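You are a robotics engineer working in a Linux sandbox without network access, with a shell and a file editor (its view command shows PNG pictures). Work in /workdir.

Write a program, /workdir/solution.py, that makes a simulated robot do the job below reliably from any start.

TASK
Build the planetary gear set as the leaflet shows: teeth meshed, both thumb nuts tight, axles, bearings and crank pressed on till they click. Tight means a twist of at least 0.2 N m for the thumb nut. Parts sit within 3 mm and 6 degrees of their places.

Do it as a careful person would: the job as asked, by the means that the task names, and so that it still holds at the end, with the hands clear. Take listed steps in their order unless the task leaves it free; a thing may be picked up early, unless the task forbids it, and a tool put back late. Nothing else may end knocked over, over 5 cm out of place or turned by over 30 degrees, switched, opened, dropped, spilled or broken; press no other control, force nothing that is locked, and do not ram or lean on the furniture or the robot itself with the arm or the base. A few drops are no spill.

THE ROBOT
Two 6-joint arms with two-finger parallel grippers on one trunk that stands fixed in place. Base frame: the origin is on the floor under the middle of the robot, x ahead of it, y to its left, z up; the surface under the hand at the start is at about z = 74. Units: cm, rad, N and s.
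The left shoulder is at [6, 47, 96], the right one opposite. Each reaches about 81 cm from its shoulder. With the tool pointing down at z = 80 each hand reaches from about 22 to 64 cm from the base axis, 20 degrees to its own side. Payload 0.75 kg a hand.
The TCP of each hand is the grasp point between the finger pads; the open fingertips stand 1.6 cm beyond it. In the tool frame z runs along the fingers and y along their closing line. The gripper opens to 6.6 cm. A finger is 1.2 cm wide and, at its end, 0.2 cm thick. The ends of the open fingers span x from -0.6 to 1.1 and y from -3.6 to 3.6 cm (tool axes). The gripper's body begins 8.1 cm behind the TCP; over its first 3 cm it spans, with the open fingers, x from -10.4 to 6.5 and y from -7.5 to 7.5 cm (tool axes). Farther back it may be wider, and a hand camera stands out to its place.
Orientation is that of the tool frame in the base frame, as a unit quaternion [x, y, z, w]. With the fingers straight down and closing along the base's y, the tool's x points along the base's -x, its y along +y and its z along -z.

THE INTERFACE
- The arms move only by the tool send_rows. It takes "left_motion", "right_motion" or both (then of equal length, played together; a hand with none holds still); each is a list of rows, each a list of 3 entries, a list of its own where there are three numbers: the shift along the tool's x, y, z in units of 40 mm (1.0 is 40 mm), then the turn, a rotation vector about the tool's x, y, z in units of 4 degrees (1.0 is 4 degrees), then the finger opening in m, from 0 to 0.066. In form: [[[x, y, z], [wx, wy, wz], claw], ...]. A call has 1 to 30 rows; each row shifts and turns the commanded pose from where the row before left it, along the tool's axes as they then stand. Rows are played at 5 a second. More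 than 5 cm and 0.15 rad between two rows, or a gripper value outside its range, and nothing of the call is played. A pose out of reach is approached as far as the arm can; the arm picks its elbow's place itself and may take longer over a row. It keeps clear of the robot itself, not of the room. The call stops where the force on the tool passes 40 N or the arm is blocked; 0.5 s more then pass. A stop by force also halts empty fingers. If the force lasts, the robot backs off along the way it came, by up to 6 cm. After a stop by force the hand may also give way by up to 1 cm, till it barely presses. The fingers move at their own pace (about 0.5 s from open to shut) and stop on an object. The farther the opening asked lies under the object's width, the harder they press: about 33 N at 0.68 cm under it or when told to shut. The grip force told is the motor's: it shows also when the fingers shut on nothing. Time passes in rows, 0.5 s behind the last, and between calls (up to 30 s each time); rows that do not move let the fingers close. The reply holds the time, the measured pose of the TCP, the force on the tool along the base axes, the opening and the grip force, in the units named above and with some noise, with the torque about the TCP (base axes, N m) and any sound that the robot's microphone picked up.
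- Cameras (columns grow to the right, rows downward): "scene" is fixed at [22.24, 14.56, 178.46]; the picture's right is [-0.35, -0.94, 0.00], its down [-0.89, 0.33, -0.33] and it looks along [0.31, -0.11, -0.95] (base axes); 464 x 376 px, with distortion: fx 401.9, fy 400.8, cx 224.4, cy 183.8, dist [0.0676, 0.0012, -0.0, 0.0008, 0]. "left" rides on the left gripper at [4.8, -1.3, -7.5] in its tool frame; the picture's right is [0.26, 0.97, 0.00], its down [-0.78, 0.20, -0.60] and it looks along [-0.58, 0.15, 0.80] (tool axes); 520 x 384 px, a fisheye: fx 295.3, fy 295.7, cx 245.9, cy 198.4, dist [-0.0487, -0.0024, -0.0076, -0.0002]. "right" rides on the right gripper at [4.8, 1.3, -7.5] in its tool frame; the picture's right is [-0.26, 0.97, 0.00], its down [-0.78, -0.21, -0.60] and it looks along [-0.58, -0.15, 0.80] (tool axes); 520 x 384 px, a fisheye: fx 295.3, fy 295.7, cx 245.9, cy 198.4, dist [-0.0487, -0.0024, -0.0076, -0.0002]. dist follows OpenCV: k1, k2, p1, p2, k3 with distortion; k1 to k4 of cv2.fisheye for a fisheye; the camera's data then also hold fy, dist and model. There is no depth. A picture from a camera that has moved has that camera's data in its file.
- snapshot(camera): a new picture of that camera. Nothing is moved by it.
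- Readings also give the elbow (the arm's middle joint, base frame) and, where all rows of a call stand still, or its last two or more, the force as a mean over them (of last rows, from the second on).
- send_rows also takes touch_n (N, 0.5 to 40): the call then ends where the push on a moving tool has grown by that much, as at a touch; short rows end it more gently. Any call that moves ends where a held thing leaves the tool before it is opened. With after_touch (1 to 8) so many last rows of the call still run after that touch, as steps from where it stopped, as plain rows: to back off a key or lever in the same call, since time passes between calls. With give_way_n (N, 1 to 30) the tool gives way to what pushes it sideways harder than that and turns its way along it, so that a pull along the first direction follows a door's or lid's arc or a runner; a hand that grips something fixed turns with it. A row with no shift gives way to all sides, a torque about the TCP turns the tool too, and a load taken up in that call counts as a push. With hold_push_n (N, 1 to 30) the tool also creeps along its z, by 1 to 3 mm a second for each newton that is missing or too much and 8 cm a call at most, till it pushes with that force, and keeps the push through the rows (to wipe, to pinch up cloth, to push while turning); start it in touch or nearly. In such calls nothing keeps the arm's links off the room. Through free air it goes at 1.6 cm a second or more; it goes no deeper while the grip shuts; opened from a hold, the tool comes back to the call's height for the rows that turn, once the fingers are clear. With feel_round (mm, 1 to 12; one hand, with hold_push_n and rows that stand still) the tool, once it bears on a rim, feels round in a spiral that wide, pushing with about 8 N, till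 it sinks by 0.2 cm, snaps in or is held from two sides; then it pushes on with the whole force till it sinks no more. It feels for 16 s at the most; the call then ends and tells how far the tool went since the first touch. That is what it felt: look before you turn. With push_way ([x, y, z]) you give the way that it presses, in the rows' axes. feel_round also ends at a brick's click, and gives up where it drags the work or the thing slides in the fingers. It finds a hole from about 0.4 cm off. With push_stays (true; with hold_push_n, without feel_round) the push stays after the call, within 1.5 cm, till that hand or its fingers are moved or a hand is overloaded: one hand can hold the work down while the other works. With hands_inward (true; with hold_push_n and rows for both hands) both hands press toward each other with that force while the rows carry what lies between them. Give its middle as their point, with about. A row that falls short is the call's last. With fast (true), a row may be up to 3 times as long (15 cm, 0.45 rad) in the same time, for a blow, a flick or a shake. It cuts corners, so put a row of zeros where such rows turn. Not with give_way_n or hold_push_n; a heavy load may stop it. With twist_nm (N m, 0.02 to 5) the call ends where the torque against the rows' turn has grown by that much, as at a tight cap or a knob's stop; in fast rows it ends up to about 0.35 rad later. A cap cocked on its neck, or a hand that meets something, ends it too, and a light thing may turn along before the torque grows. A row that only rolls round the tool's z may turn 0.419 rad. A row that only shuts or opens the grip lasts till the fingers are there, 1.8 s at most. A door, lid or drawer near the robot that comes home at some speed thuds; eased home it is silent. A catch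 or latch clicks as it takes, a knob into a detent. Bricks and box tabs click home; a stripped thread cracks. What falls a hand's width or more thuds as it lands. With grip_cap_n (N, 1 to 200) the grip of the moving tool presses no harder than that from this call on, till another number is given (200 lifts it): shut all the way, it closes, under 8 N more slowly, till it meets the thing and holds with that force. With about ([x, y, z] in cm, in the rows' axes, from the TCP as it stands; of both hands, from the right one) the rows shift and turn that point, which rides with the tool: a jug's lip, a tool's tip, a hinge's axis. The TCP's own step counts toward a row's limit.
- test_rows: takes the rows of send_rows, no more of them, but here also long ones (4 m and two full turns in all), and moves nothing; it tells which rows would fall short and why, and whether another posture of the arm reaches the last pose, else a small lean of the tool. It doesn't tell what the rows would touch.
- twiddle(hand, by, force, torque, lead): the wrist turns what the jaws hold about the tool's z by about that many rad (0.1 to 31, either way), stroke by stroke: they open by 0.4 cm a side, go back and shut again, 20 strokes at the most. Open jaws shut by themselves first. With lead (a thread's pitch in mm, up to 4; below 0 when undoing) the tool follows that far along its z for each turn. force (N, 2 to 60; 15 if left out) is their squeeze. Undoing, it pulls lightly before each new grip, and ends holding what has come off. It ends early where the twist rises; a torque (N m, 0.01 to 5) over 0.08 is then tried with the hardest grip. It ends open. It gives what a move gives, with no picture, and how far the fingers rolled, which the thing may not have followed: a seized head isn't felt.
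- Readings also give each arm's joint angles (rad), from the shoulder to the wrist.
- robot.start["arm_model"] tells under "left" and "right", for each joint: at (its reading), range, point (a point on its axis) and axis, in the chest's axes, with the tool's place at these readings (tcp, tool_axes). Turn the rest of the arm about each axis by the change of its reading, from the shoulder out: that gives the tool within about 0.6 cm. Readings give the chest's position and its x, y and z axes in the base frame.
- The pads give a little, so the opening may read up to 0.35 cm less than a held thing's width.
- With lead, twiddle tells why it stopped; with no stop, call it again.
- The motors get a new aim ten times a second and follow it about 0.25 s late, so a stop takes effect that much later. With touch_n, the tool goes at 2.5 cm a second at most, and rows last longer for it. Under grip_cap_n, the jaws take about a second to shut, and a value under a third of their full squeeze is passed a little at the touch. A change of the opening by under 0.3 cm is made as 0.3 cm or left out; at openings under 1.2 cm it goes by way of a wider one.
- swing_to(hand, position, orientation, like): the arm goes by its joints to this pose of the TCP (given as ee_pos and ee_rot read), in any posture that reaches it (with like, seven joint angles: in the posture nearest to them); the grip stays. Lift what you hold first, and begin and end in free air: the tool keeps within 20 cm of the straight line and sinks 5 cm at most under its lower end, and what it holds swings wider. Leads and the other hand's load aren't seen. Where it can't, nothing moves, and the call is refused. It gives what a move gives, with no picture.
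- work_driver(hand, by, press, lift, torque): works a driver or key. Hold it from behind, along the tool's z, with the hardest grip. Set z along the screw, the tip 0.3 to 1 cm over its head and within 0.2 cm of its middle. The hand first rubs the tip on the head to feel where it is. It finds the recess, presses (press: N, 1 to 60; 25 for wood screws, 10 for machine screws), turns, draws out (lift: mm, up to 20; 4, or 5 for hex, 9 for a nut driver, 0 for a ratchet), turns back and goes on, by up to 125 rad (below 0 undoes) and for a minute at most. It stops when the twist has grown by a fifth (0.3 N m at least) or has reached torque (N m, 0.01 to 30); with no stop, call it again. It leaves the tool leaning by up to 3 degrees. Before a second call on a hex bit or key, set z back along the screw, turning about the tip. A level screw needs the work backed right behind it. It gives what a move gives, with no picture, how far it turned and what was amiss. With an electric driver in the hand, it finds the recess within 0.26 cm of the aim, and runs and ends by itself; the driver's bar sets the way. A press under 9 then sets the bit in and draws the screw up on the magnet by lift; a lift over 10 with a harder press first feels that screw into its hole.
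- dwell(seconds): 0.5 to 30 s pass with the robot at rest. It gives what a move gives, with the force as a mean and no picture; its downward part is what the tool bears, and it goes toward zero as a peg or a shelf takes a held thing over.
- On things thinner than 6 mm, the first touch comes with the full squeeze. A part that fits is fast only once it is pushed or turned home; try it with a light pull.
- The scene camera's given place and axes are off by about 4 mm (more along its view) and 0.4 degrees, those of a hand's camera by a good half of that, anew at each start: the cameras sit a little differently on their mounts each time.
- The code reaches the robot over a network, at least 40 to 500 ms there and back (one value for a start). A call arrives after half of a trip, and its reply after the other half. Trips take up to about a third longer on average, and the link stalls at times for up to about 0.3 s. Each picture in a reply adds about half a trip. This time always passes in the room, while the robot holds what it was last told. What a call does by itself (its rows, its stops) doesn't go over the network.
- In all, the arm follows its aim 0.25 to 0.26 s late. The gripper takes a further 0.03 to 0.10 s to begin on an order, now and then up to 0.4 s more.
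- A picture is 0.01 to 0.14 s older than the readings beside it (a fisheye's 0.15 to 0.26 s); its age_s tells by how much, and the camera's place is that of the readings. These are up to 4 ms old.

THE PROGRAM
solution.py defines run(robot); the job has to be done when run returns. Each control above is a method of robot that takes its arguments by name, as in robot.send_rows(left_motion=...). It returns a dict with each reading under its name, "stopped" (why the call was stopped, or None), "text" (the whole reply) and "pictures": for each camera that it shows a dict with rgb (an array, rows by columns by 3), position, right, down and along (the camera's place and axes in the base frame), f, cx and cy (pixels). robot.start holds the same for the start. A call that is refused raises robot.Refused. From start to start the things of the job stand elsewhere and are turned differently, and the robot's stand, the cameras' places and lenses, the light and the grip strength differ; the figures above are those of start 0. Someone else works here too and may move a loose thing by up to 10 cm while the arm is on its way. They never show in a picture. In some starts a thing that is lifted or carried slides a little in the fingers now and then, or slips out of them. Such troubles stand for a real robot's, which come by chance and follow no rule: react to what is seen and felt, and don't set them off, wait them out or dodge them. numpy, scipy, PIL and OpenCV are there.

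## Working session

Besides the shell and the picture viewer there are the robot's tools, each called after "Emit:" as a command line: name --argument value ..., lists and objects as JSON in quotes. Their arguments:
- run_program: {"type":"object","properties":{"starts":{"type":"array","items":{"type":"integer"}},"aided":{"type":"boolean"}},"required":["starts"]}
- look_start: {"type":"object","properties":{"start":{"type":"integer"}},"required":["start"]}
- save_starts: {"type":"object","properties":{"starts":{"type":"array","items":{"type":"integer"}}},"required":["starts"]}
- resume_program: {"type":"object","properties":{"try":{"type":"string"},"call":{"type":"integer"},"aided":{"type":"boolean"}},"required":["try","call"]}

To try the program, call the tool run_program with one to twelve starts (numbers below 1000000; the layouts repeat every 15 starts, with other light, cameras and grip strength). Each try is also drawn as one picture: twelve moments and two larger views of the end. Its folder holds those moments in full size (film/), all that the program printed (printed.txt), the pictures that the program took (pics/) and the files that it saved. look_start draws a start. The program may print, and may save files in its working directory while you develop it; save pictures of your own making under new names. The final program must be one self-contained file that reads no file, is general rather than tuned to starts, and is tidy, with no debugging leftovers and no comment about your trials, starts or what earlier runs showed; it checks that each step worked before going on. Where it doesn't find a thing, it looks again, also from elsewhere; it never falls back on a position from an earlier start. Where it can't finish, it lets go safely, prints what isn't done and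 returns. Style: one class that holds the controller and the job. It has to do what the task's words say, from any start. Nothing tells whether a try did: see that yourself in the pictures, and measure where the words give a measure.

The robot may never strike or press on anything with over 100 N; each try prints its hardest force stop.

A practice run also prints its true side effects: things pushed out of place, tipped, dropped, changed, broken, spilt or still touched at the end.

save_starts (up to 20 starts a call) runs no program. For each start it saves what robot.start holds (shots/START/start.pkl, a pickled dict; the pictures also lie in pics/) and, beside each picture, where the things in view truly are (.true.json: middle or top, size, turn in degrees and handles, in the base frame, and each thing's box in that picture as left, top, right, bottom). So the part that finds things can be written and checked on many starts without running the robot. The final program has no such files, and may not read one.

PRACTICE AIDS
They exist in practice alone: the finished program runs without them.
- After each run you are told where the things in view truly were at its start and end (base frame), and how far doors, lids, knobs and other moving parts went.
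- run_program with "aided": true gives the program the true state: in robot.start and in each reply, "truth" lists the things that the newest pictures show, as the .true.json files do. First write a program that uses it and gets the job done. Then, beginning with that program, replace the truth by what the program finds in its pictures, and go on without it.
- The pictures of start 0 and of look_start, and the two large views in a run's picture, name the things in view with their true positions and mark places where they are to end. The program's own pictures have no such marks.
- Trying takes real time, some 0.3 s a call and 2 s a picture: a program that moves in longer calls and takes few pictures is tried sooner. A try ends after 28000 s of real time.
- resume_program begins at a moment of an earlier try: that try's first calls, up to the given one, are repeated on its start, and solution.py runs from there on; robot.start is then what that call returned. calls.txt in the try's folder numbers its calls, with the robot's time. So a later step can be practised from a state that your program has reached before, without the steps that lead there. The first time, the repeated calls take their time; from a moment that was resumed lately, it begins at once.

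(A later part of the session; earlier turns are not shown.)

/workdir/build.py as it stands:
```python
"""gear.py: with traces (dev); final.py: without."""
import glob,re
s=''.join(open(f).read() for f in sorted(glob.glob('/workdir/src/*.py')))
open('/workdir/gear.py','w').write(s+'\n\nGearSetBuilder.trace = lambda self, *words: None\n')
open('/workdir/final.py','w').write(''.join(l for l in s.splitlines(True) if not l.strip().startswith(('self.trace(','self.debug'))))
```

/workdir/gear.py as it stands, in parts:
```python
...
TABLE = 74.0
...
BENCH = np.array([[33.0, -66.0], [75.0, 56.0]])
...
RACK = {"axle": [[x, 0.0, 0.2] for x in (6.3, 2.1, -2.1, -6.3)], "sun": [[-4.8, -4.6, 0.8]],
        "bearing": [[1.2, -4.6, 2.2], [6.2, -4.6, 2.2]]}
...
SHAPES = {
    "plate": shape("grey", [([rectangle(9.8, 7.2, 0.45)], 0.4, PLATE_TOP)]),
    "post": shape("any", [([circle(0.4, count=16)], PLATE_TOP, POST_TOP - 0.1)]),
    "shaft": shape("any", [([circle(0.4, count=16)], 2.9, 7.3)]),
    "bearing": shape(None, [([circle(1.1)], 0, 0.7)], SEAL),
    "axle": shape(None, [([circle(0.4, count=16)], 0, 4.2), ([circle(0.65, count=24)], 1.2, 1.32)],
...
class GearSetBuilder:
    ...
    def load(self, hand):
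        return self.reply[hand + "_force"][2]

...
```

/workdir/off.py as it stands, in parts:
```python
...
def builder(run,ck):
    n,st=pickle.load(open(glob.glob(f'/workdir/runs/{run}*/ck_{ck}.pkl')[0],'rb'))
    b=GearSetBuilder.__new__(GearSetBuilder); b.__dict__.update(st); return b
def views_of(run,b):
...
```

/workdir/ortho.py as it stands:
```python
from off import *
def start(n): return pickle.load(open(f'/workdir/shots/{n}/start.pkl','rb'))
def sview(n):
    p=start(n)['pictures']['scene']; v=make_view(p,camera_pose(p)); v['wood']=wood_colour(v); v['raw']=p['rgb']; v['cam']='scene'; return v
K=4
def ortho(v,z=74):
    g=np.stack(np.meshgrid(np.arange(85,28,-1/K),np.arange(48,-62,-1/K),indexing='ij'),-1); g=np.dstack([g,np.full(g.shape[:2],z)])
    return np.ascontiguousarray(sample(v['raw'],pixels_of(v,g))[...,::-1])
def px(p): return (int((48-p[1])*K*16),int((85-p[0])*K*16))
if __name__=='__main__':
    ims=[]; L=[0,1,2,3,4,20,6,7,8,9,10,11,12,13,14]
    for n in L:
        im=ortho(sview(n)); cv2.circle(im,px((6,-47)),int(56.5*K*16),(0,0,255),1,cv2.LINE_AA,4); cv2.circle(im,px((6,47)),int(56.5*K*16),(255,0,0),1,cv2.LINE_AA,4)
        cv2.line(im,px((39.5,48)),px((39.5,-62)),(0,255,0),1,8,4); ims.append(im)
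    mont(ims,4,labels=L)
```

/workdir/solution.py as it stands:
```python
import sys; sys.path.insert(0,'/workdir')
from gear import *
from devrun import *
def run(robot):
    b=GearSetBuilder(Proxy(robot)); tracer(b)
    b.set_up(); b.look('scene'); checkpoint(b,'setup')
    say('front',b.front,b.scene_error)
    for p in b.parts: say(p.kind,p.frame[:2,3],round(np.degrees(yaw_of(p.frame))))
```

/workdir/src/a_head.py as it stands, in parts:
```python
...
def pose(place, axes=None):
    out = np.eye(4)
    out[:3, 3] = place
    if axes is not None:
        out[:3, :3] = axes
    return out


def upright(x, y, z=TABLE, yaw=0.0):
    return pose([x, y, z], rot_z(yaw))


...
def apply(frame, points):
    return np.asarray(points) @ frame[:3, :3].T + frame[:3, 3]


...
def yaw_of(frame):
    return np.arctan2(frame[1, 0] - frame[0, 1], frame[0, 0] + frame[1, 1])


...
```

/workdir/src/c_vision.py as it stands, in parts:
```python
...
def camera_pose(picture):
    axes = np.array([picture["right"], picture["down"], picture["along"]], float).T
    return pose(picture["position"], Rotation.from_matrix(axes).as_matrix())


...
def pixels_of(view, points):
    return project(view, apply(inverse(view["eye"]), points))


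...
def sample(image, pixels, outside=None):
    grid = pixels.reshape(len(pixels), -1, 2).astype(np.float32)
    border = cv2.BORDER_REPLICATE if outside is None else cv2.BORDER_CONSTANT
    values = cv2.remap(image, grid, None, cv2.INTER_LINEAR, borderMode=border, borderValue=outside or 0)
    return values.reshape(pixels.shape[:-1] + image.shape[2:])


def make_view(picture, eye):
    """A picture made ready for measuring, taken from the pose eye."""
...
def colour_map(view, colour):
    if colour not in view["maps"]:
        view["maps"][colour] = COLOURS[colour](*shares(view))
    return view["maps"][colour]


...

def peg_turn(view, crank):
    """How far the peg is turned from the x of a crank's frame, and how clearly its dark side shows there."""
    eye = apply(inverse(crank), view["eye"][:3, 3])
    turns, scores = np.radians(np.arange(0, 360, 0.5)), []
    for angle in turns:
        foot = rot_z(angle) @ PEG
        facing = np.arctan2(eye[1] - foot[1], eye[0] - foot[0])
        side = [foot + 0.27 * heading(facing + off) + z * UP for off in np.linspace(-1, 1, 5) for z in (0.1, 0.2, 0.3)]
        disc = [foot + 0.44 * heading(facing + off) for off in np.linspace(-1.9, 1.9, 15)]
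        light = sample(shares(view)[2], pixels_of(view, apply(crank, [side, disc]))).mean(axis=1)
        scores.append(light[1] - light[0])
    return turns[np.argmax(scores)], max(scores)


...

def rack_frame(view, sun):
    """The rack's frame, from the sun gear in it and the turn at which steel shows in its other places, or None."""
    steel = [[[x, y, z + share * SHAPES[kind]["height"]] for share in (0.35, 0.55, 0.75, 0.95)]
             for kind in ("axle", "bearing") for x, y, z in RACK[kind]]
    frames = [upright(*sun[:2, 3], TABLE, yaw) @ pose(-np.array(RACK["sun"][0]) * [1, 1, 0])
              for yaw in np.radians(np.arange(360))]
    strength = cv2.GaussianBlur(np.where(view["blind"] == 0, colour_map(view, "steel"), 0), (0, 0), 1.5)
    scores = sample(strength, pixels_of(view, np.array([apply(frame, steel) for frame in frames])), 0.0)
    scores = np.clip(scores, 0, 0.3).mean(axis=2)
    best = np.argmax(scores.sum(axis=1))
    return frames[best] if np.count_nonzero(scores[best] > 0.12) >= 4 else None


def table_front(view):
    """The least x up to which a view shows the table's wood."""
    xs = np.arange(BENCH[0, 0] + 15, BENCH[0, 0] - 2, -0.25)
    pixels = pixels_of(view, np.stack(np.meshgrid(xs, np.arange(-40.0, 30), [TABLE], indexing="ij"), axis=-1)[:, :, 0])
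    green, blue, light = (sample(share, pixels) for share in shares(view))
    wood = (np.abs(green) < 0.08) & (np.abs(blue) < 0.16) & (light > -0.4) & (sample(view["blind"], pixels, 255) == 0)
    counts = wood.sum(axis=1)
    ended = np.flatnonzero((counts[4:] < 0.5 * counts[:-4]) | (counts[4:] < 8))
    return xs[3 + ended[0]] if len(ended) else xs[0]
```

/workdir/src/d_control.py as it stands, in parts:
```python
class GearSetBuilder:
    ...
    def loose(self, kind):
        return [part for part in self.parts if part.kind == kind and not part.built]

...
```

```bash
cd /workdir; for r in 019 020 021 024 026 028 030 031; do echo "#### $r"; cat runs/${r}_start2/solution.py; done
```

```text
#### 019
import sys; sys.path.insert(0,'/workdir')
from gear import *
from devrun import *
def run(robot):
    b=restore(GearSetBuilder,robot,'017','axles'); tracer(b); of=lambda k:[p for p in b.parts if p.kind==k and not p.built]
    h='right'; c=apply(b.plate.frame,AXLES[3]+[0,0,4.9]); b.claw[h]=0
    b.travel(h,hand_pose(c+[0,0,1.2],bearing(h,c))); b.move_plate(b.look(h)); c=apply(b.plate.frame,AXLES[3]+[0,0,4.9])
    say(b.come_down(h,TIPS,c+[0,0,.1])); say(b.press_home(h,b.clicks),b.tips(h)-c); b.go(h,raised(b.tool(h),3)); b.park(h)
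    def pass_over(p,seat):
        h='left'; goal,held,merit=b.passing_place(p,b.plate.frame@seat); say(p.kind,goal[:3,3],merit,lean_of(held))
        held=b.take(h,p,held); b.set_down(h,p,held,goal); say('passed',p.frame[:3,3]); b.park(h)
    p=of('ring')[0]; pass_over(p,pose([0,0,1.8]))
    checkpoint(b,'ringpassed')
    seat=pose([0,0,1.8]); held,merit=b.best_hold(h,p,b.plate.frame@seat); say('ring',merit,lean_of(held))
    held=b.take(h,p,held); held=b.hover(h,p,held,seat,7.8,yaws_of(p.kind)); pt=held[:3,3]; say(pt)
    held=b.hover(h,p,held,seat,1.6,[yaw_of(b.tool(h)@held)-yaw_of(b.plate.frame)]); pt=held[:3,3]; say(pt); c=apply(b.plate.frame,[0,0,1.8])
    say(b.come_down(h,pt,c+[0,0,.15])); 
    for k in range(4):
        miss=c-apply(b.tool(h),pt); say(miss,b.reply[h+'_force'])
        b.nudge(h,np.r_[miss[:2],-.05],pt)
    b.push(h,1.5,pt); say(c-apply(b.tool(h),pt)); b.release(h,p,held); p.built=True
    b.claw[h]=OPEN; b.go(h,hand_pose(c+[0,0,7]-heading(bearing(h,c))*3,bearing(h,c))); v=b.look(h); b.move_plate(v); b.spot(v,p,.3,5); say('ring in plate',(inverse(b.plate.frame)@p.frame)[:3,3])
    b.park(h); b.look('scene')
    checkpoint(b,'ring')
#### 020
import sys; sys.path.insert(0,'/workdir')
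from gear import *
from devrun import *
def run(robot):
    b=restore(GearSetBuilder,robot,'019','ring'); tracer(b); of=lambda k:[p for p in b.parts if p.kind==k and not p.built]
    SHAPES['plate']['marks']=[]
    ring=[p for p in b.parts if p.kind=='ring'][0]; h='right'
    def pass_over(p,seat):
        h='left'; goal,held,merit=b.passing_place(p,b.plate.frame@seat); say(p.kind,goal[:3,3],merit,lean_of(held))
        held=b.take(h,p,held); b.set_down(h,p,held,goal); b.park(h)
    def yaws(k):
        x,y=(apply(b.plate.frame,AXLES[k])-ring.frame[:3,3])[:2]; phi=np.arctan2(y,x)
        return phi+3*(yaw_of(ring.frame)+np.pi/36-phi)-yaw_of(b.plate.frame)+np.arange(12)*np.pi/6
    for k,p in enumerate(of('planet')):
        seat=pose(AXLES[k]+[0,0,1.95]); pass_over(p,seat)
        held,merit=b.best_hold(h,p,b.plate.frame@seat); say('planet',merit,lean_of(held))
        held=b.take(h,p,held); held=b.hover(h,p,held,seat,4.8,yaws(k)); pt=held[:3,3]; say(pt)
        b.spot(b.look(h),ring,.2,4,phase=True); say('ring in plate',(inverse(b.plate.frame)@ring.frame)[:3,3])
        off=wrap(yaws(k)[0]+yaw_of(b.plate.frame)-yaw_of(p.frame),np.pi/6); say('phase off',np.degrees(off))
        c=apply(b.plate.frame,AXLES[k]+[0,0,4.8])
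        b.go(h,upright(*(c+[0,0,.7]),yaw_of(p.frame)+off)@inverse(held),pace=1)
        say(b.rub_in(h,pt,c,depth=.3)); say(b.slide_down(h,pt,c[2]-2.85)); b.release(h,p,held); p.built=True
        b.claw[h]=OPEN; b.go(h,hand_pose(c+[0,0,4]-heading(bearing(h,c))*3,bearing(h,c))); v=b.look(h); b.move_plate(v); b.spot(v,ring,.3,5);b.spot(v,p,.2,5,rise=.4); say('in plate',(inverse(b.plate.frame)@ring.frame)[:3,3],(inverse(b.plate.frame)@p.frame)[:3,3])
        b.park(h)
        checkpoint(b,'planet%d'%k)
    b.look('scene')
#### 021
import sys; sys.path.insert(0,'/workdir')
from gear import *
from devrun import *
def run(robot):
    b=restore(GearSetBuilder,robot,'020','planet1'); tracer(b); of=lambda k:[p for p in b.parts if p.kind==k and not p.built]
    SHAPES['plate']['marks']=[]
    ring=[p for p in b.parts if p.kind=='ring'][0]; h='right'
    def pass_over(p,seat):
        h='left'; goal,held,merit=b.passing_place(p,b.plate.frame@seat); say(p.kind,goal[:3,3],merit,lean_of(held))
        held=b.take(h,p,held); b.set_down(h,p,held,goal); b.park(h)
    def yaws(k):
        x,y=(apply(b.plate.frame,AXLES[k])-ring.frame[:3,3])[:2]; phi=np.arctan2(y,x)
        return phi+3*(yaw_of(ring.frame)+np.pi/36-phi)-yaw_of(b.plate.frame)+np.arange(12)*np.pi/6
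    for k,p in enumerate(of('planet'),2):
        seat=pose(AXLES[k]+[0,0,1.9]); pass_over(p,seat)
        held,merit=b.best_hold(h,p,b.plate.frame@seat); say('planet',merit,lean_of(held))
        held=b.take(h,p,held); held=b.hover(h,p,held,seat,4.8,yaws(k)); pt=held[:3,3]; say(pt)
        b.spot(b.look(h),ring,.2,4,phase=True); say('ring in plate',(inverse(b.plate.frame)@ring.frame)[:3,3])
        off=wrap(yaws(k)[0]+yaw_of(b.plate.frame)-yaw_of(p.frame),np.pi/6); say('phase off',np.degrees(off))
        c=apply(b.plate.frame,AXLES[k]+[0,0,4.8])
        b.go(h,upright(*(c+[0,0,.7]),yaw_of(p.frame)+off)@inverse(held),pace=1)
        say(b.rub_in(h,pt,c,depth=.3)); say(b.slide_down(h,pt,c[2]-2.9)); b.release(h,p,held); p.built=True
        b.claw[h]=OPEN; b.go(h,hand_pose(c+[0,0,4]-heading(bearing(h,c))*3,bearing(h,c))); v=b.look(h); b.move_plate(v); b.spot(v,ring,.3,5);b.spot(v,p,.2,5,rise=.4); say('in plate',(inverse(b.plate.frame)@ring.frame)[:3,3],(inverse(b.plate.frame)@p.frame)[:3,3])
        b.park(h)
        checkpoint(b,'planet%d'%k)
    p=of('sun')[0]; planets=[q for q in b.parts if q.kind=='planet']; seat=pose([0,0,.9])
    def sunyaws():
        z=0
        for q in planets:
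            x,y=(q.frame[:3,3]-b.plate.frame[:3,3])[:2]; phi=np.arctan2(y,x); t=2*phi-yaw_of(q.frame)-np.pi/12; z+=np.exp(12j*t); say('  want',np.degrees(wrap(t,np.pi/6)))
        return np.angle(z)/12-yaw_of(b.plate.frame)+np.arange(12)*np.pi/6
    held,merit=b.best_hold(h,p,b.plate.frame@seat); say('sun',merit,lean_of(held))
    held=b.take(h,p,held); b.go(h,raised(b.tool(h),5)); held=b.hover(h,p,held,seat,4.0,sunyaws()); pt=held[:3,3]; say(pt)
    v=b.look(h)
    for q in planets: b.spot(v,q,.1,0)
    off=wrap(sunyaws()[0]+yaw_of(b.plate.frame)-yaw_of(p.frame),np.pi/6); say('phase off',np.degrees(off))
    c=apply(b.plate.frame,[0,0,1.9])
    b.go(h,upright(*(c+[0,0,.9]),yaw_of(p.frame)+off)@inverse(held),pace=1); b.look(h)
    say(b.rub_in(h,pt,c,depth=.4)); say(b.slide_down(h,pt,c[2]-1.0)); b.push(h,5,pt); say(apply(b.tool(h),pt)-c); b.push(h,0,pt); b.release(h,p,held); p.built=True
    b.claw[h]=OPEN; b.go(h,raised(b.tool(h),7)); v=b.look(h); b.move_plate(v); b.spot(v,p,.2,5,rise=.4); say('in plate',(inverse(b.plate.frame)@p.frame)[:3,3])
    b.park(h); b.look('scene'); checkpoint(b,'sun')
#### 024
import sys; sys.path.insert(0,'/workdir')
from gear import *
from devrun import *
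def run(robot):
    b=restore(GearSetBuilder,robot,'021','sun'); tracer(b); of=lambda k:[p for p in b.parts if p.kind==k and not p.built]
    h='right'
    for q in b.parts:
        if q.built and q.kind=='axle': q.frame=b.plate.frame@pose(AXLES[np.argmin(apart(apply(b.plate.frame,AXLES),q.frame[:3,3]))]+[0,0,.6])
        if q.built and q.kind=='sun': q.frame=b.plate.frame@upright(0,0,1.3,yaw_of(inverse(b.plate.frame)@q.frame))
    b.parts+=[new_part('nut',upright(41.4,-30)),new_part('nut',upright(39.1,-37)),new_part('crank',upright(41.1,-43.8)),new_part('knob',upright(48.1,-37.5))]
    for k,p in enumerate(of('sleeve')):
        seat=pose(POSTS[k]+[0,0,1.8]); held,merit=b.best_hold(h,p,b.plate.frame@seat); say('sleeve',merit,lean_of(held))
        got=b.take(h,p,held)
        if got is None: p.frame=upright(55.2,-32.5); got=b.take(h,p,b.best_hold(h,p,b.plate.frame@seat)[0])
        held=got; held=b.hover(h,p,held,seat,7.8,yaws_of(p.kind)); pt=held[:3,3]; say(pt); c=apply(b.plate.frame,POSTS[k]+[0,0,7.8])
        assert b.rub_in(h,pt,c,depth=.3); say(b.slide_down(h,pt,c[2]-6)); b.release(h,p,held); p.built=True; p.frame=b.plate.frame@seat; b.go(h,raised(b.tool(h),4)); b.look(h)
    b.park(h); checkpoint(b,'sleeves')
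    p=of('bridge')[0]; seat=pose([0,0,5.2]); say(b.draw_nearer('left',p))
    goal,held,merit=b.passing_place(p,b.plate.frame@seat); say(p.kind,goal[:3,3],merit,lean_of(held),held[:3,3])
    held=b.take('left',p,held); b.set_down('left',p,held,goal); b.park('left'); checkpoint(b,'barpassed')
    held,merit=b.best_hold(h,p,b.plate.frame@seat); say('bridge',merit,lean_of(held))
    held=b.take(h,p,held); held=b.hover(h,p,held,seat,8.7,yaws_of(p.kind)); pt=held[:3,3]; say(pt)
    checkpoint(b,'barheld'); b.held=held; checkpoint(b,'barheld'); b.look('scene')
#### 026
import sys; sys.path.insert(0,'/workdir')
from gear import *
from devrun import *
def run(robot):
    b=restore(GearSetBuilder,robot,'024','barheld'); tracer(b); of=lambda k:[p for p in b.parts if p.kind==k and not p.built]
    h='right'; p=of('bridge')[0]; seat=pose([0,0,5.2]); held=b.held
    held=b.hover(h,p,held,seat,8.7,yaws_of(p.kind)); pt=held[:3,3]; say(pt)
    yaw=np.pi*round(yaw_of(inverse(b.plate.frame)@p.frame)/np.pi); at=lambda z:b.plate.frame@upright(0,0,z,yaw)
    b.go(h,at(9.7)@inverse(held),pace=1.5); say(b.come_down(h,at(8.9)[:3,3],pt))
    assert b.rub_in(h,held,at(7.8),depth=.4,force=3,wiggle=.01); b.look(h); say(b.slide_down(h,pt,at(5.2)[2,3],wiggle=.01)); b.release(h,p,held); p.built=True; p.frame=at(5.2)
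    b.claw[h]=OPEN; b.go(h,raised(b.tool(h),4)); v=b.look(h); b.move_plate(v); b.spot(v,p,.2,4,rise=.4,lean=.02); say((inverse(b.plate.frame)@p.frame)[:3,3]); p.frame=at(5.2)
    checkpoint(b,'bridge')
    p=of('bearing')[0]; seat=pose([0,0,6.2]); held,merit=b.best_hold(h,p,b.plate.frame@seat); say('bearing',merit,lean_of(held))
    held=b.take(h,p,held); held=b.hover(h,p,held,seat,8.7,yaws_of(p.kind)); pt=held[:3,3]; say(pt); clicks=b.clicks
    yaw=yaw_of(inverse(b.plate.frame)@p.frame); at=lambda z:b.plate.frame@upright(0,0,z,yaw)
    assert b.rub_in(h,held,at(8.7),depth=.3); say(b.slide_down(h,pt,at(6.2-(pt[2]-1.85))[2,3])); b.release(h,p,held)
    b.claw[h]=1.35; c=at(6.2)[:3,3]; b.go(h,hand_pose(c+[0,0,2.8],yaw_of(b.plate.frame)+np.pi)); b.look(h); b.go(h,hand_pose(c+[0,0,1.3],yaw_of(b.plate.frame)+np.pi),pace=.7); b.come_down(h,c+[0,0,.5]); say(b.press_home(h,clicks),b.tips(h)-c)
    b.grip(h,2.5); b.go(h,raised(b.tool(h),5)); p.frame=at(5.6); p.built=True; b.look(h); checkpoint(b,'bearing2')
    for k,p in enumerate(of('nut')):
        seat=pose(POSTS[k]+[0,0,6.2]); held,merit=b.best_hold(h,p,b.plate.frame@seat); say('nut',merit,lean_of(held))
        held=b.take(h,p,held); held=b.hover(h,p,held,seat,7.8,yaws_of(p.kind)); pt=held[:3,3]; say(pt); b.held=held; checkpoint(b,'nutheld'); break
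#### 028
import sys; sys.path.insert(0,'/workdir')
from gear import *
from devrun import *
def run(robot):
    b=restore(GearSetBuilder,robot,'027','nuton'); tracer(b); of=lambda k:[p for p in b.parts if p.kind==k and not p.built]
    h='right'; p=of('nut')[0]; k=0; held=b.held; pt=np.array([0,0,held[2,3]]); post=lambda z:apply(b.plate.frame,POSTS[k]+[0,0,z])
    def st(tag):
        r=b.reply; say(tag,'foot',apply(inverse(b.plate.frame)@b.tool(h),pt),'q6',round(b.joints(h)[5],2),'F',r[h+'_force'],'T',r[h+'_ft_torque'],'w',r[h+'_gripper_width'],r['stopped'] or '',extra(r)[:200])
    turned=0
    for i in range(11):
        q=b.joints(h)[5]; r=b.roll(h,2.4-q,pace=.3,twist_nm=.15); turned+=b.joints(h)[5]-q; st('turn %d %.1f'%(i,turned))
        if r['stopped']: break
        if i==0: b.push(h,0,pt)
        b.grip(h,3.8); b.roll(h,-4.8); st('back')
        for _ in range(2):
            miss=post(max(6.9-.02*turned,6.3))-apply(b.tool(h),pt)
            if np.hypot(*miss[:2])>.12 or abs(miss[2])>.2: b.nudge(h,miss,0,pt); st('nudge')
        if i%3==0: v=b.look(h); b.move_plate(v); p.frame=upright(*post(6.9-.02*turned)); b.spot(v,p,.05,3,rise=.4); say('nut',(inverse(b.plate.frame)@p.frame)[:3,3])
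        b.grip(h,0); st('shut')
    checkpoint(b,'nutdown'); b.look(h)
#### 030
import sys; sys.path.insert(0,'/workdir')
from gear import *
from devrun import *
def run(robot):
    b=restore(GearSetBuilder,robot,'028','nutdown'); tracer(b); of=lambda k:[p for p in b.parts if p.kind==k and not p.built]
    h='right'; p=of('nut')[0]; k=0; held=b.held; pt=np.array([0,0,held[2,3]])
    b.push(h,10,pt)
    for i in range(10):
        b.roll(h,.05,rest=2); say(b.reply[h+'_ft_torque'])
        if b.reply[h+'_ft_torque'][2]>.38: break
    b.push(h,0,pt); b.release(h,p,held); p.frame=b.plate.frame@pose(POSTS[0]+[0,0,6.2]); p.built=True
    p=of('collar')[0]; seat=pose([0,0,6.3]); held,merit=b.best_hold(h,p,b.plate.frame@seat); say('collar',merit,lean_of(held))
    held=b.take(h,p,held); held=b.hover(h,p,held,seat,8.7,yaws_of(p.kind)); pt=held[:3,3]; say(pt)
    yaw=yaw_of(inverse(b.plate.frame)@p.frame); at=lambda z:b.plate.frame@upright(0,0,z,yaw)
    assert b.rub_in(h,held,at(8.7),depth=.3); say(b.slide_down(h,pt,at(6.3)[2,3])); b.push(h,4,pt); say('foot',apply(inverse(b.plate.frame)@b.tool(h),pt)); b.push(h,0,pt); b.release(h,p,held); p.built=True; p.frame=at(6.3)
    b.claw[h]=OPEN; b.go(h,raised(b.tool(h),2)); v=b.look(h); b.move_plate(v); b.spot(v,p,.1,3,rise=.4); say((inverse(b.plate.frame)@p.frame)[:3,3]); checkpoint(b,'collar')
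    p=of('crank')[0]; seat=pose([0,0,7.4]); held,merit=b.best_hold(h,p,b.plate.frame@seat); say('crank',merit,lean_of(held))
    held=b.take(h,p,held); held=b.hover(h,p,held,seat,8.7,yaws_of(p.kind)); pt=held[:3,3]; say(pt); b.held=held; checkpoint(b,'crankheld')
    yaw=yaw_of(inverse(b.plate.frame)@p.frame); clicks=b.clicks
    ok=b.rub_in(h,held,at(8.7),depth=.3); say(ok); b.look(h)
    if ok:
        say(b.slide_down(h,pt,at(7.4)[2,3])); say(b.press_home(h,clicks,pt,26)); say('foot',apply(inverse(b.plate.frame)@b.tool(h),pt)); b.release(h,p,held); b.look(h); checkpoint(b,'crank')
        c=at(9)[:3,3]
        for da in (-.8,0,.8):
            az=bearing(h,c)+da
            b.go(h,hand_pose(c+[0,0,2]-5*heading(az),az)); b.look(h)
#### 031
import sys; sys.path.insert(0,'/workdir')
from gear import *
from devrun import *
def run(robot):
    b=restore(GearSetBuilder,robot,'030','crank'); tracer(b); of=lambda k:[p for p in b.parts if p.kind==k and not p.built]
    h='right'; crank=of('crank')[0]; crank.built=True; crank.frame=b.plate.frame@pose([0,0,7.5]); c=apply(crank.frame,[0,0,1.6])
    for az in (bearing(h,c),-57/57.3):
        b.go(h,hand_pose(c+[0,0,2]-5*heading(az),az)); v=b.look(h); b.move_plate(v); b.spot(v,crank,.05,0,rise=.2); say((inverse(b.plate.frame)@crank.frame)[:3,3])
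        t,s=peg_turn(v,crank.frame); crank.frame=crank.frame@upright(0,0,0,t); say('peg',np.degrees(yaw_of(crank.frame)),s)
    yaw=yaw_of(inverse(b.plate.frame)@crank.frame); seat=upright(0,0,7.5,yaw)@pose(PEG); crank.frame=b.plate.frame@upright(0,0,7.5,yaw)
    p=of('knob')[0]; held,merit=b.best_hold(h,p,b.plate.frame@seat); say('knob',merit,lean_of(held))
    held=b.take(h,p,held); held=b.hover(h,p,held,seat,9.9,yaws_of(p.kind)); pt=held[:3,3]; say(pt); b.held=held; checkpoint(b,'knobheld')
    yaw=yaw_of(inverse(b.plate.frame)@p.frame); at=lambda z:b.plate.frame@upright(*seat[:2,3],z,yaw)
    ok=b.rub_in(h,held,at(9.9),depth=.3); say(ok); b.look(h)
    if ok:
        say(b.slide_down(h,pt,at(9.1)[2,3])); clicks=b.clicks
        for f in (4,8,12,16): b.push(h,f,pt); say(f,'foot',apply(inverse(b.plate.frame)@b.tool(h),pt),b.reply[h+'_force'],b.clicks)
        b.push(h,0,pt); b.release(h,p,held); b.claw[h]=OPEN; v=b.look(h)
        b.go(h,hand_pose(c+[0,0,3]-7*heading(az),az)); v=b.look(h); b.move_plate(v); b.spot(v,p,.1,3,rise=.4); say((inverse(b.plate.frame)@p.frame)[:3,3],seat[:3,3])
    b.park(h); b.look('scene')
```

```bash
cd /workdir; cat runs/017_start2/solution.py; cat runs/027_start2/solution.py; cat runs/032_start0/say.txt | cut -c1-200 | tail -120; cat surv.py; cat runs/032_start0/printed.txt | head
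```

```text
import sys; sys.path.insert(0,'/workdir')
from gear import *
from devrun import *
def run(robot):
    b=GearSetBuilder(Proxy(robot)); tracer(b); T=robot.start['truth']
    for t in T:
        k=KIND[t['name']]
        if k not in RACK: b.parts.append(new_part(k,upright(*t['centre'][:2],TABLE,np.radians(t['yaw']))))
    rack=upright(65.03,-42.65,74,np.radians(-102)); b.parts.append(new_part('rack',rack))
    for k in RACK: b.parts+=[new_part(k,rack@pose(p)) for p in RACK[k]]
    b.plate=b.parts[0]; of=lambda k:[p for p in b.parts if p.kind==k and not p.built]
    def viewpose(h,c,height,daz=0,tilt=0,back=0):
        az=bearing(h,c)+daz
        for t in np.radians(np.arange(tilt,50,3)):
            tips=np.r_[c[:2],height]-heading(az)*((height-c[2])*np.tan(t+0.35)+back)
            P=hand_pose(tips,az,t)
            if b.can_reach(h,P): return P
    sights=[]
    for h in ('left','right'):
        m=MIRROR[h]
        b.go(h,hand_pose([46,-55*m,92],0)); say(h,'fingers',b.find_fingers(h,b.look(h)))
        for height,daz,tilt,back in [(90,0,0,0),(86,0.5,0,2),(86,-0.5,0,2),(85,0,25,-3),(86,0,0,6)]:
            b.go(h,viewpose(h,b.plate.frame[:3,3],height,daz,tilt,back),rest=1); v=b.look(h)
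            f,share,n,I=fit_part(v,SHAPES['plate'],b.plate.frame,[1,1,1,.06,.06,.08],search=30)
            if share>0.6: sights.append((h,v['reading'],inverse(v['tool'])@f))
            rms=b.calibrate(sights)
        say('cal',h,rms,b.joint_error,b.place_error,b.plate.frame[:3,3],np.degrees(yaw_of(b.plate.frame)))
        b.park(h)
    b.look('scene')
    checkpoint(b,'cal')
    h='right'
    p=of('bearing')[0]; seat=pose([0,0,1.2]); held,merit=b.best_hold(h,p,b.plate.frame@seat); say('bearing',merit,lean_of(held))
    held=b.take(h,p,held); held=b.hover(h,p,held,seat,1.8,yaws_of(p.kind)); pt=held[:3,3]; c=apply(b.plate.frame,[0,0,1.8]); clicks=b.clicks; say(pt)
    say(b.rub_in(h,pt,c,depth=min(.2,pt[2]-1.85))); b.release(h,p,held)
    b.claw[h]=1.3; b.go(h,hand_pose(c+[0,0,1.3],bearing(h,c))); b.come_down(h,TIPS,c+[0,0,.5]); say(b.press_home(h,clicks))
    b.go(h,raised(b.tool(h),3)); p.frame=b.plate.frame@seat; p.built=True
    for k,p in enumerate(of('axle')):
        seat=pose(AXLES[k]+[0,0,.6]); held,merit=b.best_hold(h,p,b.plate.frame@seat); say('axle',merit,lean_of(held))
        held=b.take(h,p,held); held=b.hover(h,p,held,seat,1.8,yaws_of(p.kind)); pt=held[:3,3]; c=apply(b.plate.frame,AXLES[k]+[0,0,1.8]); clicks=b.clicks; say(pt)
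        say(b.rub_in(h,pt,c)); say(b.slide_down(h,pt,c[2]-1.1)); say(b.press_home(h,clicks,pt,26)); b.release(h,p,held); p.frame=b.plate.frame@seat; p.built=True
    b.park(h); b.look('scene')
    checkpoint(b,'axles')
import sys; sys.path.insert(0,'/workdir')
from gear import *
from devrun import *
def run(robot):
    b=restore(GearSetBuilder,robot,'026','bearing2'); tracer(b); of=lambda k:[p for p in b.parts if p.kind==k and not p.built]
    h='right'; p=of('nut')[0]; k=0
    seat=pose(POSTS[k]+[0,0,6.2]); held,merit=b.best_hold(h,p,b.plate.frame@seat); say('nut',merit,lean_of(held))
    held=b.take(h,p,held); held=b.hover(h,p,held,seat,7.8,yaws_of(p.kind)); pt=held[:3,3]; say(pt)
    yaw=yaw_of(inverse(b.plate.frame)@p.frame); at=lambda z:b.plate.frame@upright(*POSTS[k][:2],z,yaw)
    say(b.rub_in(h,held,at(7.8),depth=.3,tries=7)); b.look(h)
    b.push(h,4,pt); say('foot',apply(inverse(b.plate.frame)@b.tool(h),pt)); b.held=held; checkpoint(b,'nuton')
    for i in range(2):
        r=b.robot.twiddle(hand=h,by=6.3,force=15,lead=1.25); b.note(h,r); b.claw[h]=b.opening(h); show(b,h,'tw'); say('foot',apply(inverse(b.plate.frame)@b.tool(h),pt),r['t'],[k for k in r if not k.startswith(('left','right','chest'))]); b.look(h)
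    b.look('scene')
    stock planet [ 1.6 -1.6] 
    spot crank 0.0 0 [0. 0. 0.] [0. 0. 0.] 
    spot planet 0.85 69 [-0.7  1.3  0.1] [ 0.1 -0.  24. ] 
    spot planet 0.92 88 [ 1.2 -2.5 -0.2] [ -0.1  -0.2 -13.4] 
    stock planet [-2.6  4.4] 
    stock planet [-4.1  4.7] 
    spot collar 0.0 0 [0. 0. 0.] [0. 0. 0.] 
    spot sun 0.72 33 [-0.3  0.2  0. ] [-0.   0.  22.5] 
    stock sun [ 1.2 -2.8] 
    spot crank 1.0 76 [-0.1  0.5 -0. ] [-0.  0. -0.] 
    stock crank [ 1.  -1.2] 
    spot knob 0.94 91 [-0.   0.1 -0.1] [-0.1 -0.   0. ] 
    spot collar 1.0 68 [-0.5  0.5 -0.1] [0. 0. 0.] 
    spot nut 0.98 78 [-0.2 -0.2  0.6] [-0.  -0.  11.9] 
    spot nut 1.0 85 [0.2 0.7 0.9] [ 0.  -0.   6.4] 
    spot sleeve 0.24 16 [  7.2 -10.2  -0. ] [0. 0. 0.] 
    spot sleeve 0.08 5 [ 5.7 -8.6 -0.1] [ 0.  0. -0.] 
    spot sleeve 0.12 4 [-6.7 -0.3 -0.1] [-0. -0.  0.] 
    spot sleeve 0.9 86 [-4.4 -1.8 -0.2] [ 0.1 -0.1 -0. ] 
    spot sleeve 0.3 29 [ 5.4 -5.1  0.3] [ 0.1 -0.4 -0. ] 
    spot sun 0.69 38 [ 0.8 -1.3  0.2] [ 0.   0.  -5.5] 
    spot crank 1.0 76 [-0.6 -0.1 -0.1] [-0.  0. -0.] 
    stock crank [-0.8 -3.3] 
    spot knob 0.92 90 [-0.4 -0.7 -0. ] [ 0.  0. -0.] 
    stock knob [-0.2 -1.3] 
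    spot collar 1.0 68 [-1.  -0.1 -0.1] [-0.  0. -0.] 
    stock collar [-0.7 -1.6] 
    spot nut 0.81 65 [0.8 2.2 0.4] [ 0.   0.  13.3] 
    spot nut 0.85 72 [-1.   2.6  0.5] [-0.  -0.  17.8] 
    spot nut 0.48 16 [2.8 8.9 0.5] [ 0.   0.  20.8] 
    stock nut [-0.3 -2.4] 
    stock nut [-0.4 -2.5] 
    spot sleeve 1.0 15 [-0.4  2.4  0.1] [ 0.  -0.2  0. ] 
    spot sleeve 0.0 0 [0. 0. 0.] [ 0.  0. -0.] 
    spot sleeve 0.3 16 [-8.3  5.1 -0. ] [ 0.  0. -0.] 
    spot sleeve 0.84 81 [-4.6 -4.2 -0.2] [ 0.1 -0.   0. ] 
    spot sleeve 0.0 0 [0. 0. 0.] [0. 0. 0.] 
    spot sun 0.75 60 [1.  0.3 0.1] [ 0.  -0.  14.2] 
    stock sun [ 1.2 -1.9] 
    spot crank 1.0 48 [-0.2  0.7 -0. ] [-0. -0. -0.] 
    stock crank [1.5 1.2] 
    spot collar 1.0 68 [-0.1  0.5 -0.1] [-0.1 -0.1  0. ] 
    stock collar [0.5 0.2] 
    spot nut 0.67 6 [-5.2  3.9 -0.1] [-0.   0.  -6.5] 
    spot nut 0.0 0 [0. 0. 0.] [0. 0. 0.] 
    spot sleeve 0.95 91 [-1.7 -1.  -0. ] [0.2 0.1 0. ] 
    spot sleeve 0.74 71 [-2.2 -5.5 -0.2] [-0.  -0.2 -0. ] 
    stock sleeve [-0.1  0.1] 
    stock sleeve [-0.6 -1.1] 
    spot ring 0.82 197 [-0.4 -1.4 -0.2] [ 0.   0.  -2.2] 
    stock ring [0.6 1. ] 
    spot sun 0.76 52 [-0.8  0.7 -0. ] [ 0.  -0.  -4.3] 
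    stock sun [-1.5  3.9] 
    spot planet 0.81 68 [1.  2.8 0.2] [-0.   0.   3.6] 
    spot planet 0.73 19 [0.6 1.4 0.1] [-0.  -0.1 34.5] 
    spot planet 1.0 14 [-2.6  0.2 -0. ] [ 0.   0.  13.8] 
    stock planet [-0.1 -1.1] 
    stock planet [ 3.6 -3.1] 
    stock planet [ 4.7 -4.3] 
    spot nut 0.99 79 [ 0.4 -0.4  0.8] [-0.  -0.  17.3] 
    spot nut 1.0 15 [-2.3 -0.3 -0. ] [0.  0.  4.5] 
    stock nut [0.2 3.5] 
    stock nut [-0.3  4.4] 
    spot sleeve 0.9 86 [-2.6  2.1 -0.2] [-0.1 -0.  -0. ] 
    spot sleeve 0.91 87 [-3.   1.1 -0.1] [-0.1 -0.  -0. ] 
    spot sleeve 0.32 11 [-2.2 -7.9  0.1] [-0.  0. -0.] 
    spot sleeve 0.0 0 [0. 0. 0.] [0. 0. 0.] 
    spot sleeve 0.0 0 [0. 0. 0.] [0. 0. 0.] 
    spot sleeve 0.0 0 [0. 0. 0.] [0. 0. 0.] 
    spot sleeve 0.0 0 [0. 0. 0.] [0. 0. 0.] 
    stock sleeve [0.6 1.1] 
    stock sleeve [1. 1.] 
    spot ring 0.91 50 [ 9.   0.1 -0.1] [ 0.  -0.  -5.6] 
    stock ring [-0.2 -1. ] 
    spot sun 0.72 54 [ 0.6  0.1 -0. ] [-0.  -0.  -6.9] 
    stock sun [ 1.7 -1.5] 
    spot planet 0.88 23 [-0.3  1.1  0. ] [-0.  -0.  35.1] 
    spot planet 0.58 52 [-1.1  4.3  0.4] [-0.1 -0.   5.1] 
    stock planet [ 0.8 -0.4] 
    spot collar 1.0 12 [ 0.3  0.8 -0. ] [ 0. -0. -0.] 
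    stock collar [0.7 1.1] 
    spot sleeve 1.0 96 [-0.1  0.7 -0. ] [-0. -0.  0.] 
    spot sleeve 0.96 92 [-0.8 -0.  -0. ] [ 0.  -0.1 -0. ] 
    spot sleeve 0.23 12 [-6.7 -5.3 -0.1] [-0. -0.  0.] 
    spot sleeve 0.04 1 [ 1.6 -0.3  0. ] [ 0.  0. -0.] 
    spot sleeve 0.0 0 [0. 0. 0.] [0. 0. 0.] 
    spot sleeve 0.29 11 [ -3.2 -13.5  -0.5] [0. 0. 0.] 
    stock sleeve [-0.1 -0.4] 
    stock sleeve [-0.4 -0.5] 
    spot sun 0.64 45 [-0.6 -0.4 -0.1] [ 0.  -0.  -5.6] 
    spot crank 0.93 38 [-1.3  1.1 -0.2] [-0.  0. -0.] 
    stock crank [-0.3 -1.6] 
    spot collar 0.94 64 [-0.4 -0.6 -0.1] [ 0.   0.1 -0. ] 
    stock collar [-1.4 -1.8] 
    spot sleeve 0.79 76 [-4.  -9.  -0.3] [-0.  -0.2 -0. ] 
    stock sleeve [-0.9 -1.6] 
CHECKPOINT setup 81
front 38.7044237735018 [-0.3 -0.2  0. ]
plate [58.67 -9.14] -60
ring [56.5  13.01] -71
bridge [68.06 15.17] -85
sun [ 63.8  -28.82] -130
crank [ 48.04 -46.24] -107
planet [55.19 37.3 ] -75
planet [60.24 24.43] -133
planet [45.01 14.51] -103
planet [43.41 23.64] -70
rack [ 68.65 -33.04] -85
axle [ 69.2  -39.32] -85
axle [ 68.83 -35.14] -85
axle [ 68.47 -30.95] -85
axle [ 68.1  -26.77] -85
bearing [ 64.17 -34.64] -85
bearing [ 64.61 -39.62] -85
knob [ 44.11 -38.82] -163
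collar [ 52.37 -40.23] -108
nut [ 41.93 -33.48] -62
nut [ 47.07 -24.62] -29
sleeve [ 54.15 -23.84] -46
sleeve [ 56.87 -32.78] -170
from ortho import *
import json,time
for n in [0,1,2,3,4,20,6,7,8,9,10,11,12,13,14,15,17,19,23,24,29,35,50,65]:
    v=sview(n); T=json.load(open(f'/workdir/shots/{n}/pics/000_scene.true.json')); T=T if isinstance(T,list) else T['things']; t0=time.time()
    out=f'{n:2d} front {table_front(v):.1f} '; off=np.zeros(2)
    for kind in ('plate','ring','sleeve','nut','collar','crank','knob'):
        S=[s for s in sightings(v,kind,TABLE+(.8 if kind=='sun' else 0)) if s[1]>.2]; tr=[t for t in T if KIND.get(t['name'])==kind]; out+=f'| {kind[:3]} '
        for f,q in S[:6]:
            d=min([(apart(f[:3,3],t['centre']),i) for i,t in enumerate(tr)],default=None)
            out+=f'{q:.2f}'[1:]+('' if d is None else '!' if d[0]>2.5 else f'({apart(f[:2,3]+off,tr[d[1]]["centre"])*10:.0f})')+' '
            if kind in('plate','bridge') and d and d[0]<2.5: out+='y%.0f '%np.degrees(wrap(yaw_of(f)-np.radians(tr[0]['yaw']),np.pi))
        if kind=='sun' and S: out+='y%.0f '%np.degrees(wrap(yaw_of(rack_frame(v,S[0][0]))-np.radians([t for t in T if 'sun' in t['name']][0]['yaw'])))
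    print(out,'%.1fs'%(time.time()-t0))
```

View /workdir/start0/pics/000_scene.png

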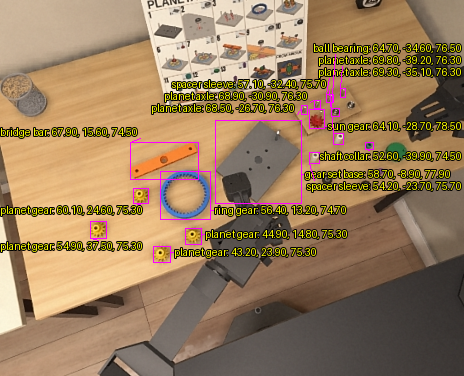

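```bash
cd /workdir; cat ortho.py | head -20; cat runs/029_start2/say.txt | cut -c1-170 | head -40; cat > t3.py <<'E'
from off import *
b=builder('032_start0','setup'); b.trace=print
V=views_of('032_start0',b); ims=[]
for m in V:
    v=m()
    if v['cam']=='right' and v['n']>60: ims.append(cv2.rotate(np.ascontiguousarray(v['raw'][...,::-1]),cv2.ROTATE_180)); print(v['n'])
cv2.imwrite('v/b.png',np.vstack([np.hstack(ims[i:i+2]) for i in (0,2)]))
E
python3 t3.py
```

```text
from off import *
def start(n): return pickle.load(open(f'/workdir/shots/{n}/start.pkl','rb'))
def sview(n):
    p=start(n)['pictures']['scene']; v=make_view(p,camera_pose(p)); v['wood']=wood_colour(v); v['raw']=p['rgb']; v['cam']='scene'; return v
K=4
def ortho(v,z=74):
    g=np.stack(np.meshgrid(np.arange(85,28,-1/K),np.arange(48,-62,-1/K),indexing='ij'),-1); g=np.dstack([g,np.full(g.shape[:2],z)])
    return np.ascontiguousarray(sample(v['raw'],pixels_of(v,g))[...,::-1])
def px(p): return (int((48-p[1])*K*16),int((85-p[0])*K*16))
if __name__=='__main__':
    ims=[]; L=[0,1,2,3,4,20,6,7,8,9,10,11,12,13,14]
    for n in L:
        im=ortho(sview(n)); cv2.circle(im,px((6,-47)),int(56.5*K*16),(0,0,255),1,cv2.LINE_AA,4); cv2.circle(im,px((6,47)),int(56.5*K*16),(255,0,0),1,cv2.LINE_AA,4)
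        cv2.line(im,px((39.5,48)),px((39.5,-62)),(0,255,0),1,8,4); ims.append(im)
    mont(ims,4,labels=L)
rest foot [7.96 0.01 6.2 ] q6 -0.301 aim -0.292 F [-1.7, 0.1, 2.1] T [0.01, 0.09, -0.21] w 2.56  
    spot plate 0.7 92 [ 0.7 -0.5 -0.3] [ 0.2  0.2 -0.7] [0.1 0.1 0.2] 
-112.43215002972423
pushed foot [7.91 0.03 6.21] q6 -0.31 aim -0.305 F [-2.8, -1.1, 16.8] T [-0.24, 0.28, -0.16] w 2.56  
roll foot [7.91 0.02 6.21] q6 -0.314 aim -0.275 F [-5.7, -3.4, 15.0] T [-0.04, -0.04, 0.05] w 2.56  
roll foot [7.91 0.03 6.21] q6 -0.308 aim -0.245 F [-4.7, -4.2, 15.4] T [-0.07, 0.04, 0.27] w 2.56  
roll foot [7.91 0.04 6.21] q6 -0.279 aim -0.215 F [-2.9, -3.3, 13.6] T [-0.01, 0.08, 0.27] w 2.56  
roll foot [7.91 0.04 6.21] q6 -0.251 aim -0.185 F [-4.2, -2.8, 13.5] T [-0.2, 0.09, 0.28] w 2.56  
    spot plate 0.73 91 [ 1.3  1.3 -0.9] [ 0.1  0.5 -0.4] [0.1 0.1 0.2] 
-112.84366732142186
roll foot [ 8.06 -0.02  6.3 ] q6 -0.224 aim -0.155 F [-2.5, -2.4, 16.5] T [-0.18, 0.16, 0.35] w 2.56  
roll foot [ 8.05 -0.01  6.3 ] q6 -0.2 aim -0.125 F [-1.3, -2.0, 14.2] T [-0.19, 0.16, 0.34] w 2.56  
roll foot [ 8.05 -0.01  6.3 ] q6 -0.175 aim -0.095 F [-0.2, -2.4, 13.9] T [-0.04, 0.17, 0.37] w 2.56  
roll foot [8.05 0.01 6.29] q6 -0.147 aim -0.065 F [-1.2, -2.3, 14.6] T [-0.27, 0.15, 0.45] w 2.56  
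    spot plate 0.79 88 [ 0.  -0.3 -0.2] [-0.2  0.1  0. ] [0.1 0.1 0.2] 
-112.79692482317613
roll foot [8.05 0.   6.28] q6 -0.115 aim -0.035 F [0.8, -1.9, 14.4] T [-0.15, 0.26, 0.45] w 2.56  
roll foot [8.04 0.02 6.27] q6 -0.086 aim -0.005 F [-1.2, -1.8, 13.9] T [-0.18, 0.23, 0.47] w 2.56  
roll foot [8.06 0.01 6.28] q6 -0.066 aim 0.025 F [-2.4, -2.7, 11.7] T [-0.11, -0.05, 0.53] w 2.56  
roll foot [8.06 0.02 6.25] q6 -0.031 aim 0.055 F [-0.5, -1.6, 13.8] T [-0.17, 0.26, 0.46] w 2.58  
    spot plate 0.69 63 [-0.3 -0.7  0.3] [-0.1 -0.2  0. ] [0.1 0.2 0.3] 
-112.77088165765049
roll foot [7.99 0.02 6.21] q6 -0.01 aim 0.085 F [-1.9, -2.0, 11.7] T [0.08, 0.04, 0.56] w 2.58  
roll foot [7.98 0.06 6.2 ] q6 0.023 aim 0.115 F [0.5, -2.2, 13.5] T [-0.17, 0.22, 0.52] w 2.58  
open foot [8.05 0.02 5.96] q6 0.072 aim 0.115 F [-2.0, -1.6, 11.9] T [0.14, 0.19, 0.09] w 3.76  
    spot plate 0.84 83 [-0.4 -0.5  1. ] [ 0.1 -0.1  0.1] [0.1 0.1 0.2] 
-112.71138700300094
64
67
70
73
76
79
```

View /workdir/v/b.png

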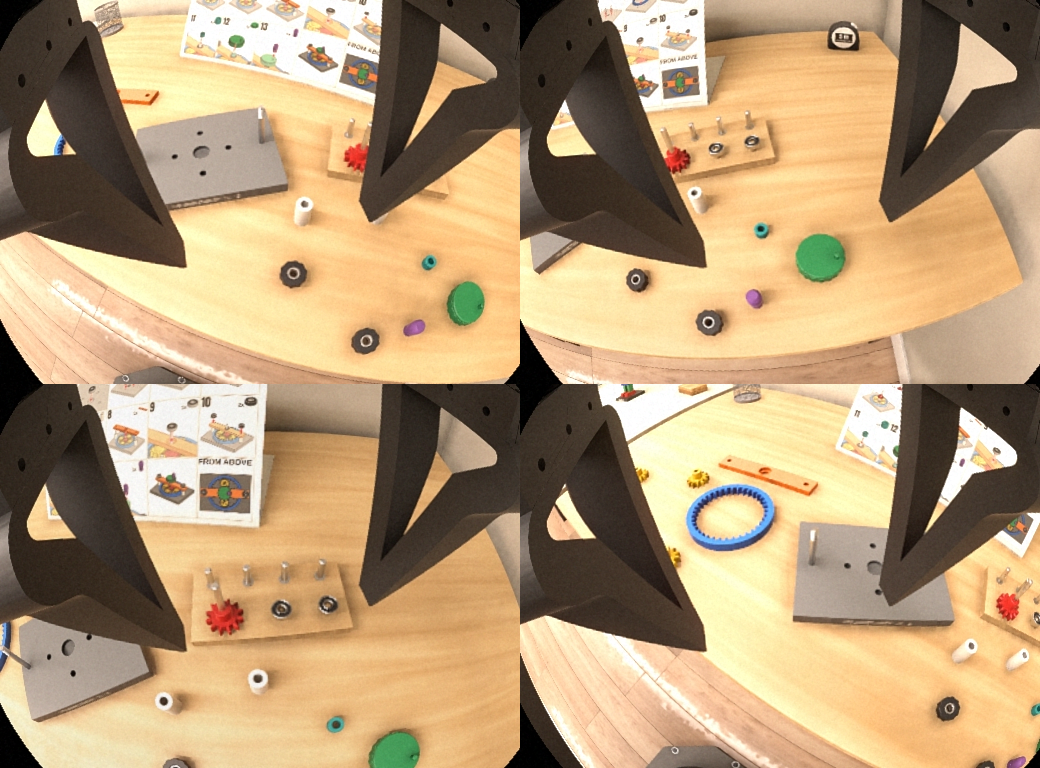

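```bash
cd /workdir; python3 - <<'E'
s=open('src/c_vision.py').read()
i=s.index('def rack_frame'); 
s=s[:i]+'''def rack_frame(view, sun):
    """The rack's frame, from the sun gear in it and the turn at which steel shows in all its other places, or None."""
    steel = [[[x, y, z + share * SHAPES[kind]["height"]] for share in (0.35, 0.55, 0.75, 0.95)]
             for kind in ("axle", "bearing") for x, y, z in RACK[kind]]
    frames = [upright(*sun[:2, 3], TABLE, yaw) @ pose(-np.array(RACK["sun"][0]) * [1, 1, 0])
              for yaw in np.radians(np.arange(360))]
    strength = cv2.morphologyEx(colour_map(view, "steel"), cv2.MORPH_TOPHAT, np.ones((31, 31), np.uint8))
    strength = cv2.GaussianBlur(strength * (cv2.dilate(view["blind"], np.ones((13, 13), np.uint8)) == 0), (0, 0), 2)
    scores = sample(strength, pixels_of(view, np.array([apply(frame, steel) for frame in frames])), 0.0)
    scores = np.clip(scores, 0, 0.4).mean(axis=2)
    best = np.argmax(np.sqrt(scores).sum(axis=1))
    return frames[best] if np.count_nonzero(scores[best] > 0.12) >= 5 else None


def table_front(view):
    """The x at which the table's front edge shows in the scene, and how clearly."""
    xs = np.arange(BENCH[0, 0] - 2, BENCH[0, 0] + 12, 0.25)
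    grid = np.stack(np.meshgrid(xs, np.arange(-35.0, 30), [TABLE], indexing="ij"), axis=-1)[:, :, 0]
    colours = np.log(sample(view["rgb"], pixels_of(view, grid)) + 12)
    steps = np.percentile(np.linalg.norm(colours[4:] - colours[:-4], axis=-1), 40, axis=1)
    return steps.max(), xs[2 + np.argmax(steps)]
'''
s=s.replace('''    """The x at which the table's front edge shows in the scene, and how clearly."""''','''    """How clearly the scene shows the table's front edge, and at which x."""''').replace('\n\n\n\n\ndef peg_turn','\n\n\ndef peg_turn')
open('src/c_vision.py','w').write(s+'\n\n')
E
python3 build.py; cat > t3.py <<'E'
from ortho import *
b=builder('032_start0','setup'); b.trace=print
for m in views_of('032_start0',b):
    v=m()
    if v['cam']!='scene':
        r=rack_frame(v,b.loose('sun')[0].frame); print(v['n'],None if r is None else round(np.degrees(yaw_of(r))),end=' | ')
    else: print('front',table_front(v))
for n in list(range(30))+[35,50,65]:
    if n not in (5,28): print(n,'%.2f %.1f'%table_front(sview(n)),end=' | ')
E
python3 t3.py; python3 - <<'E'
import sys; sys.path.insert(0,'/workdir')
from off import *
for name,n,kw,r in load('032_start9'):
    if name=='snapshot' and kw['camera']=='scene':
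        p=r['pictures']['scene']; print(table_front(make_view(p,camera_pose(p))))
E
```

```text
3 None | 7 None | front (np.float32(0.59276485), np.float64(38.5))
12 None | 15 None | 18 -84 | 21 None | 24 None | 29 -41 | 32 None | 35 None | 38 -27 | 41 None | 45 None | 48 None | 51 None | 54 None | 57 None | 60 None | 64 None | 67 -88 | 70 -86 | 73 None | 76 -84 | 79 None | front (np.float32(0.5912196), np.float64(38.5))
0 0.45 38.5 | 1 0.50 38.8 | 2 0.48 33.8 | 3 0.48 39.0 | 4 0.57 38.8 | 6 0.52 38.5 | 7 0.34 38.0 | 8 0.27 37.0 | 9 1.38 37.8 | 10 0.44 38.8 | 11 0.51 38.5 | 12 0.58 38.2 | 13 0.54 38.0 | 14 0.45 39.5 | 15 0.42 39.0 | 16 0.47 38.0 | 17 0.44 32.8 | 18 0.47 38.5 | 19 0.30 38.2 | 20 0.59 37.8 | 21 0.48 37.8 | 22 0.64 38.2 | 23 0.35 38.2 | 24 0.46 37.8 | 25 0.21 39.0 | 26 0.47 38.0 | 27 0.50 38.0 | 29 0.53 38.8 | 35 0.34 38.8 | 50 0.57 39.0 | 65 0.58 38.0 | (np.float32(0.5348883), np.float64(37.5))
```

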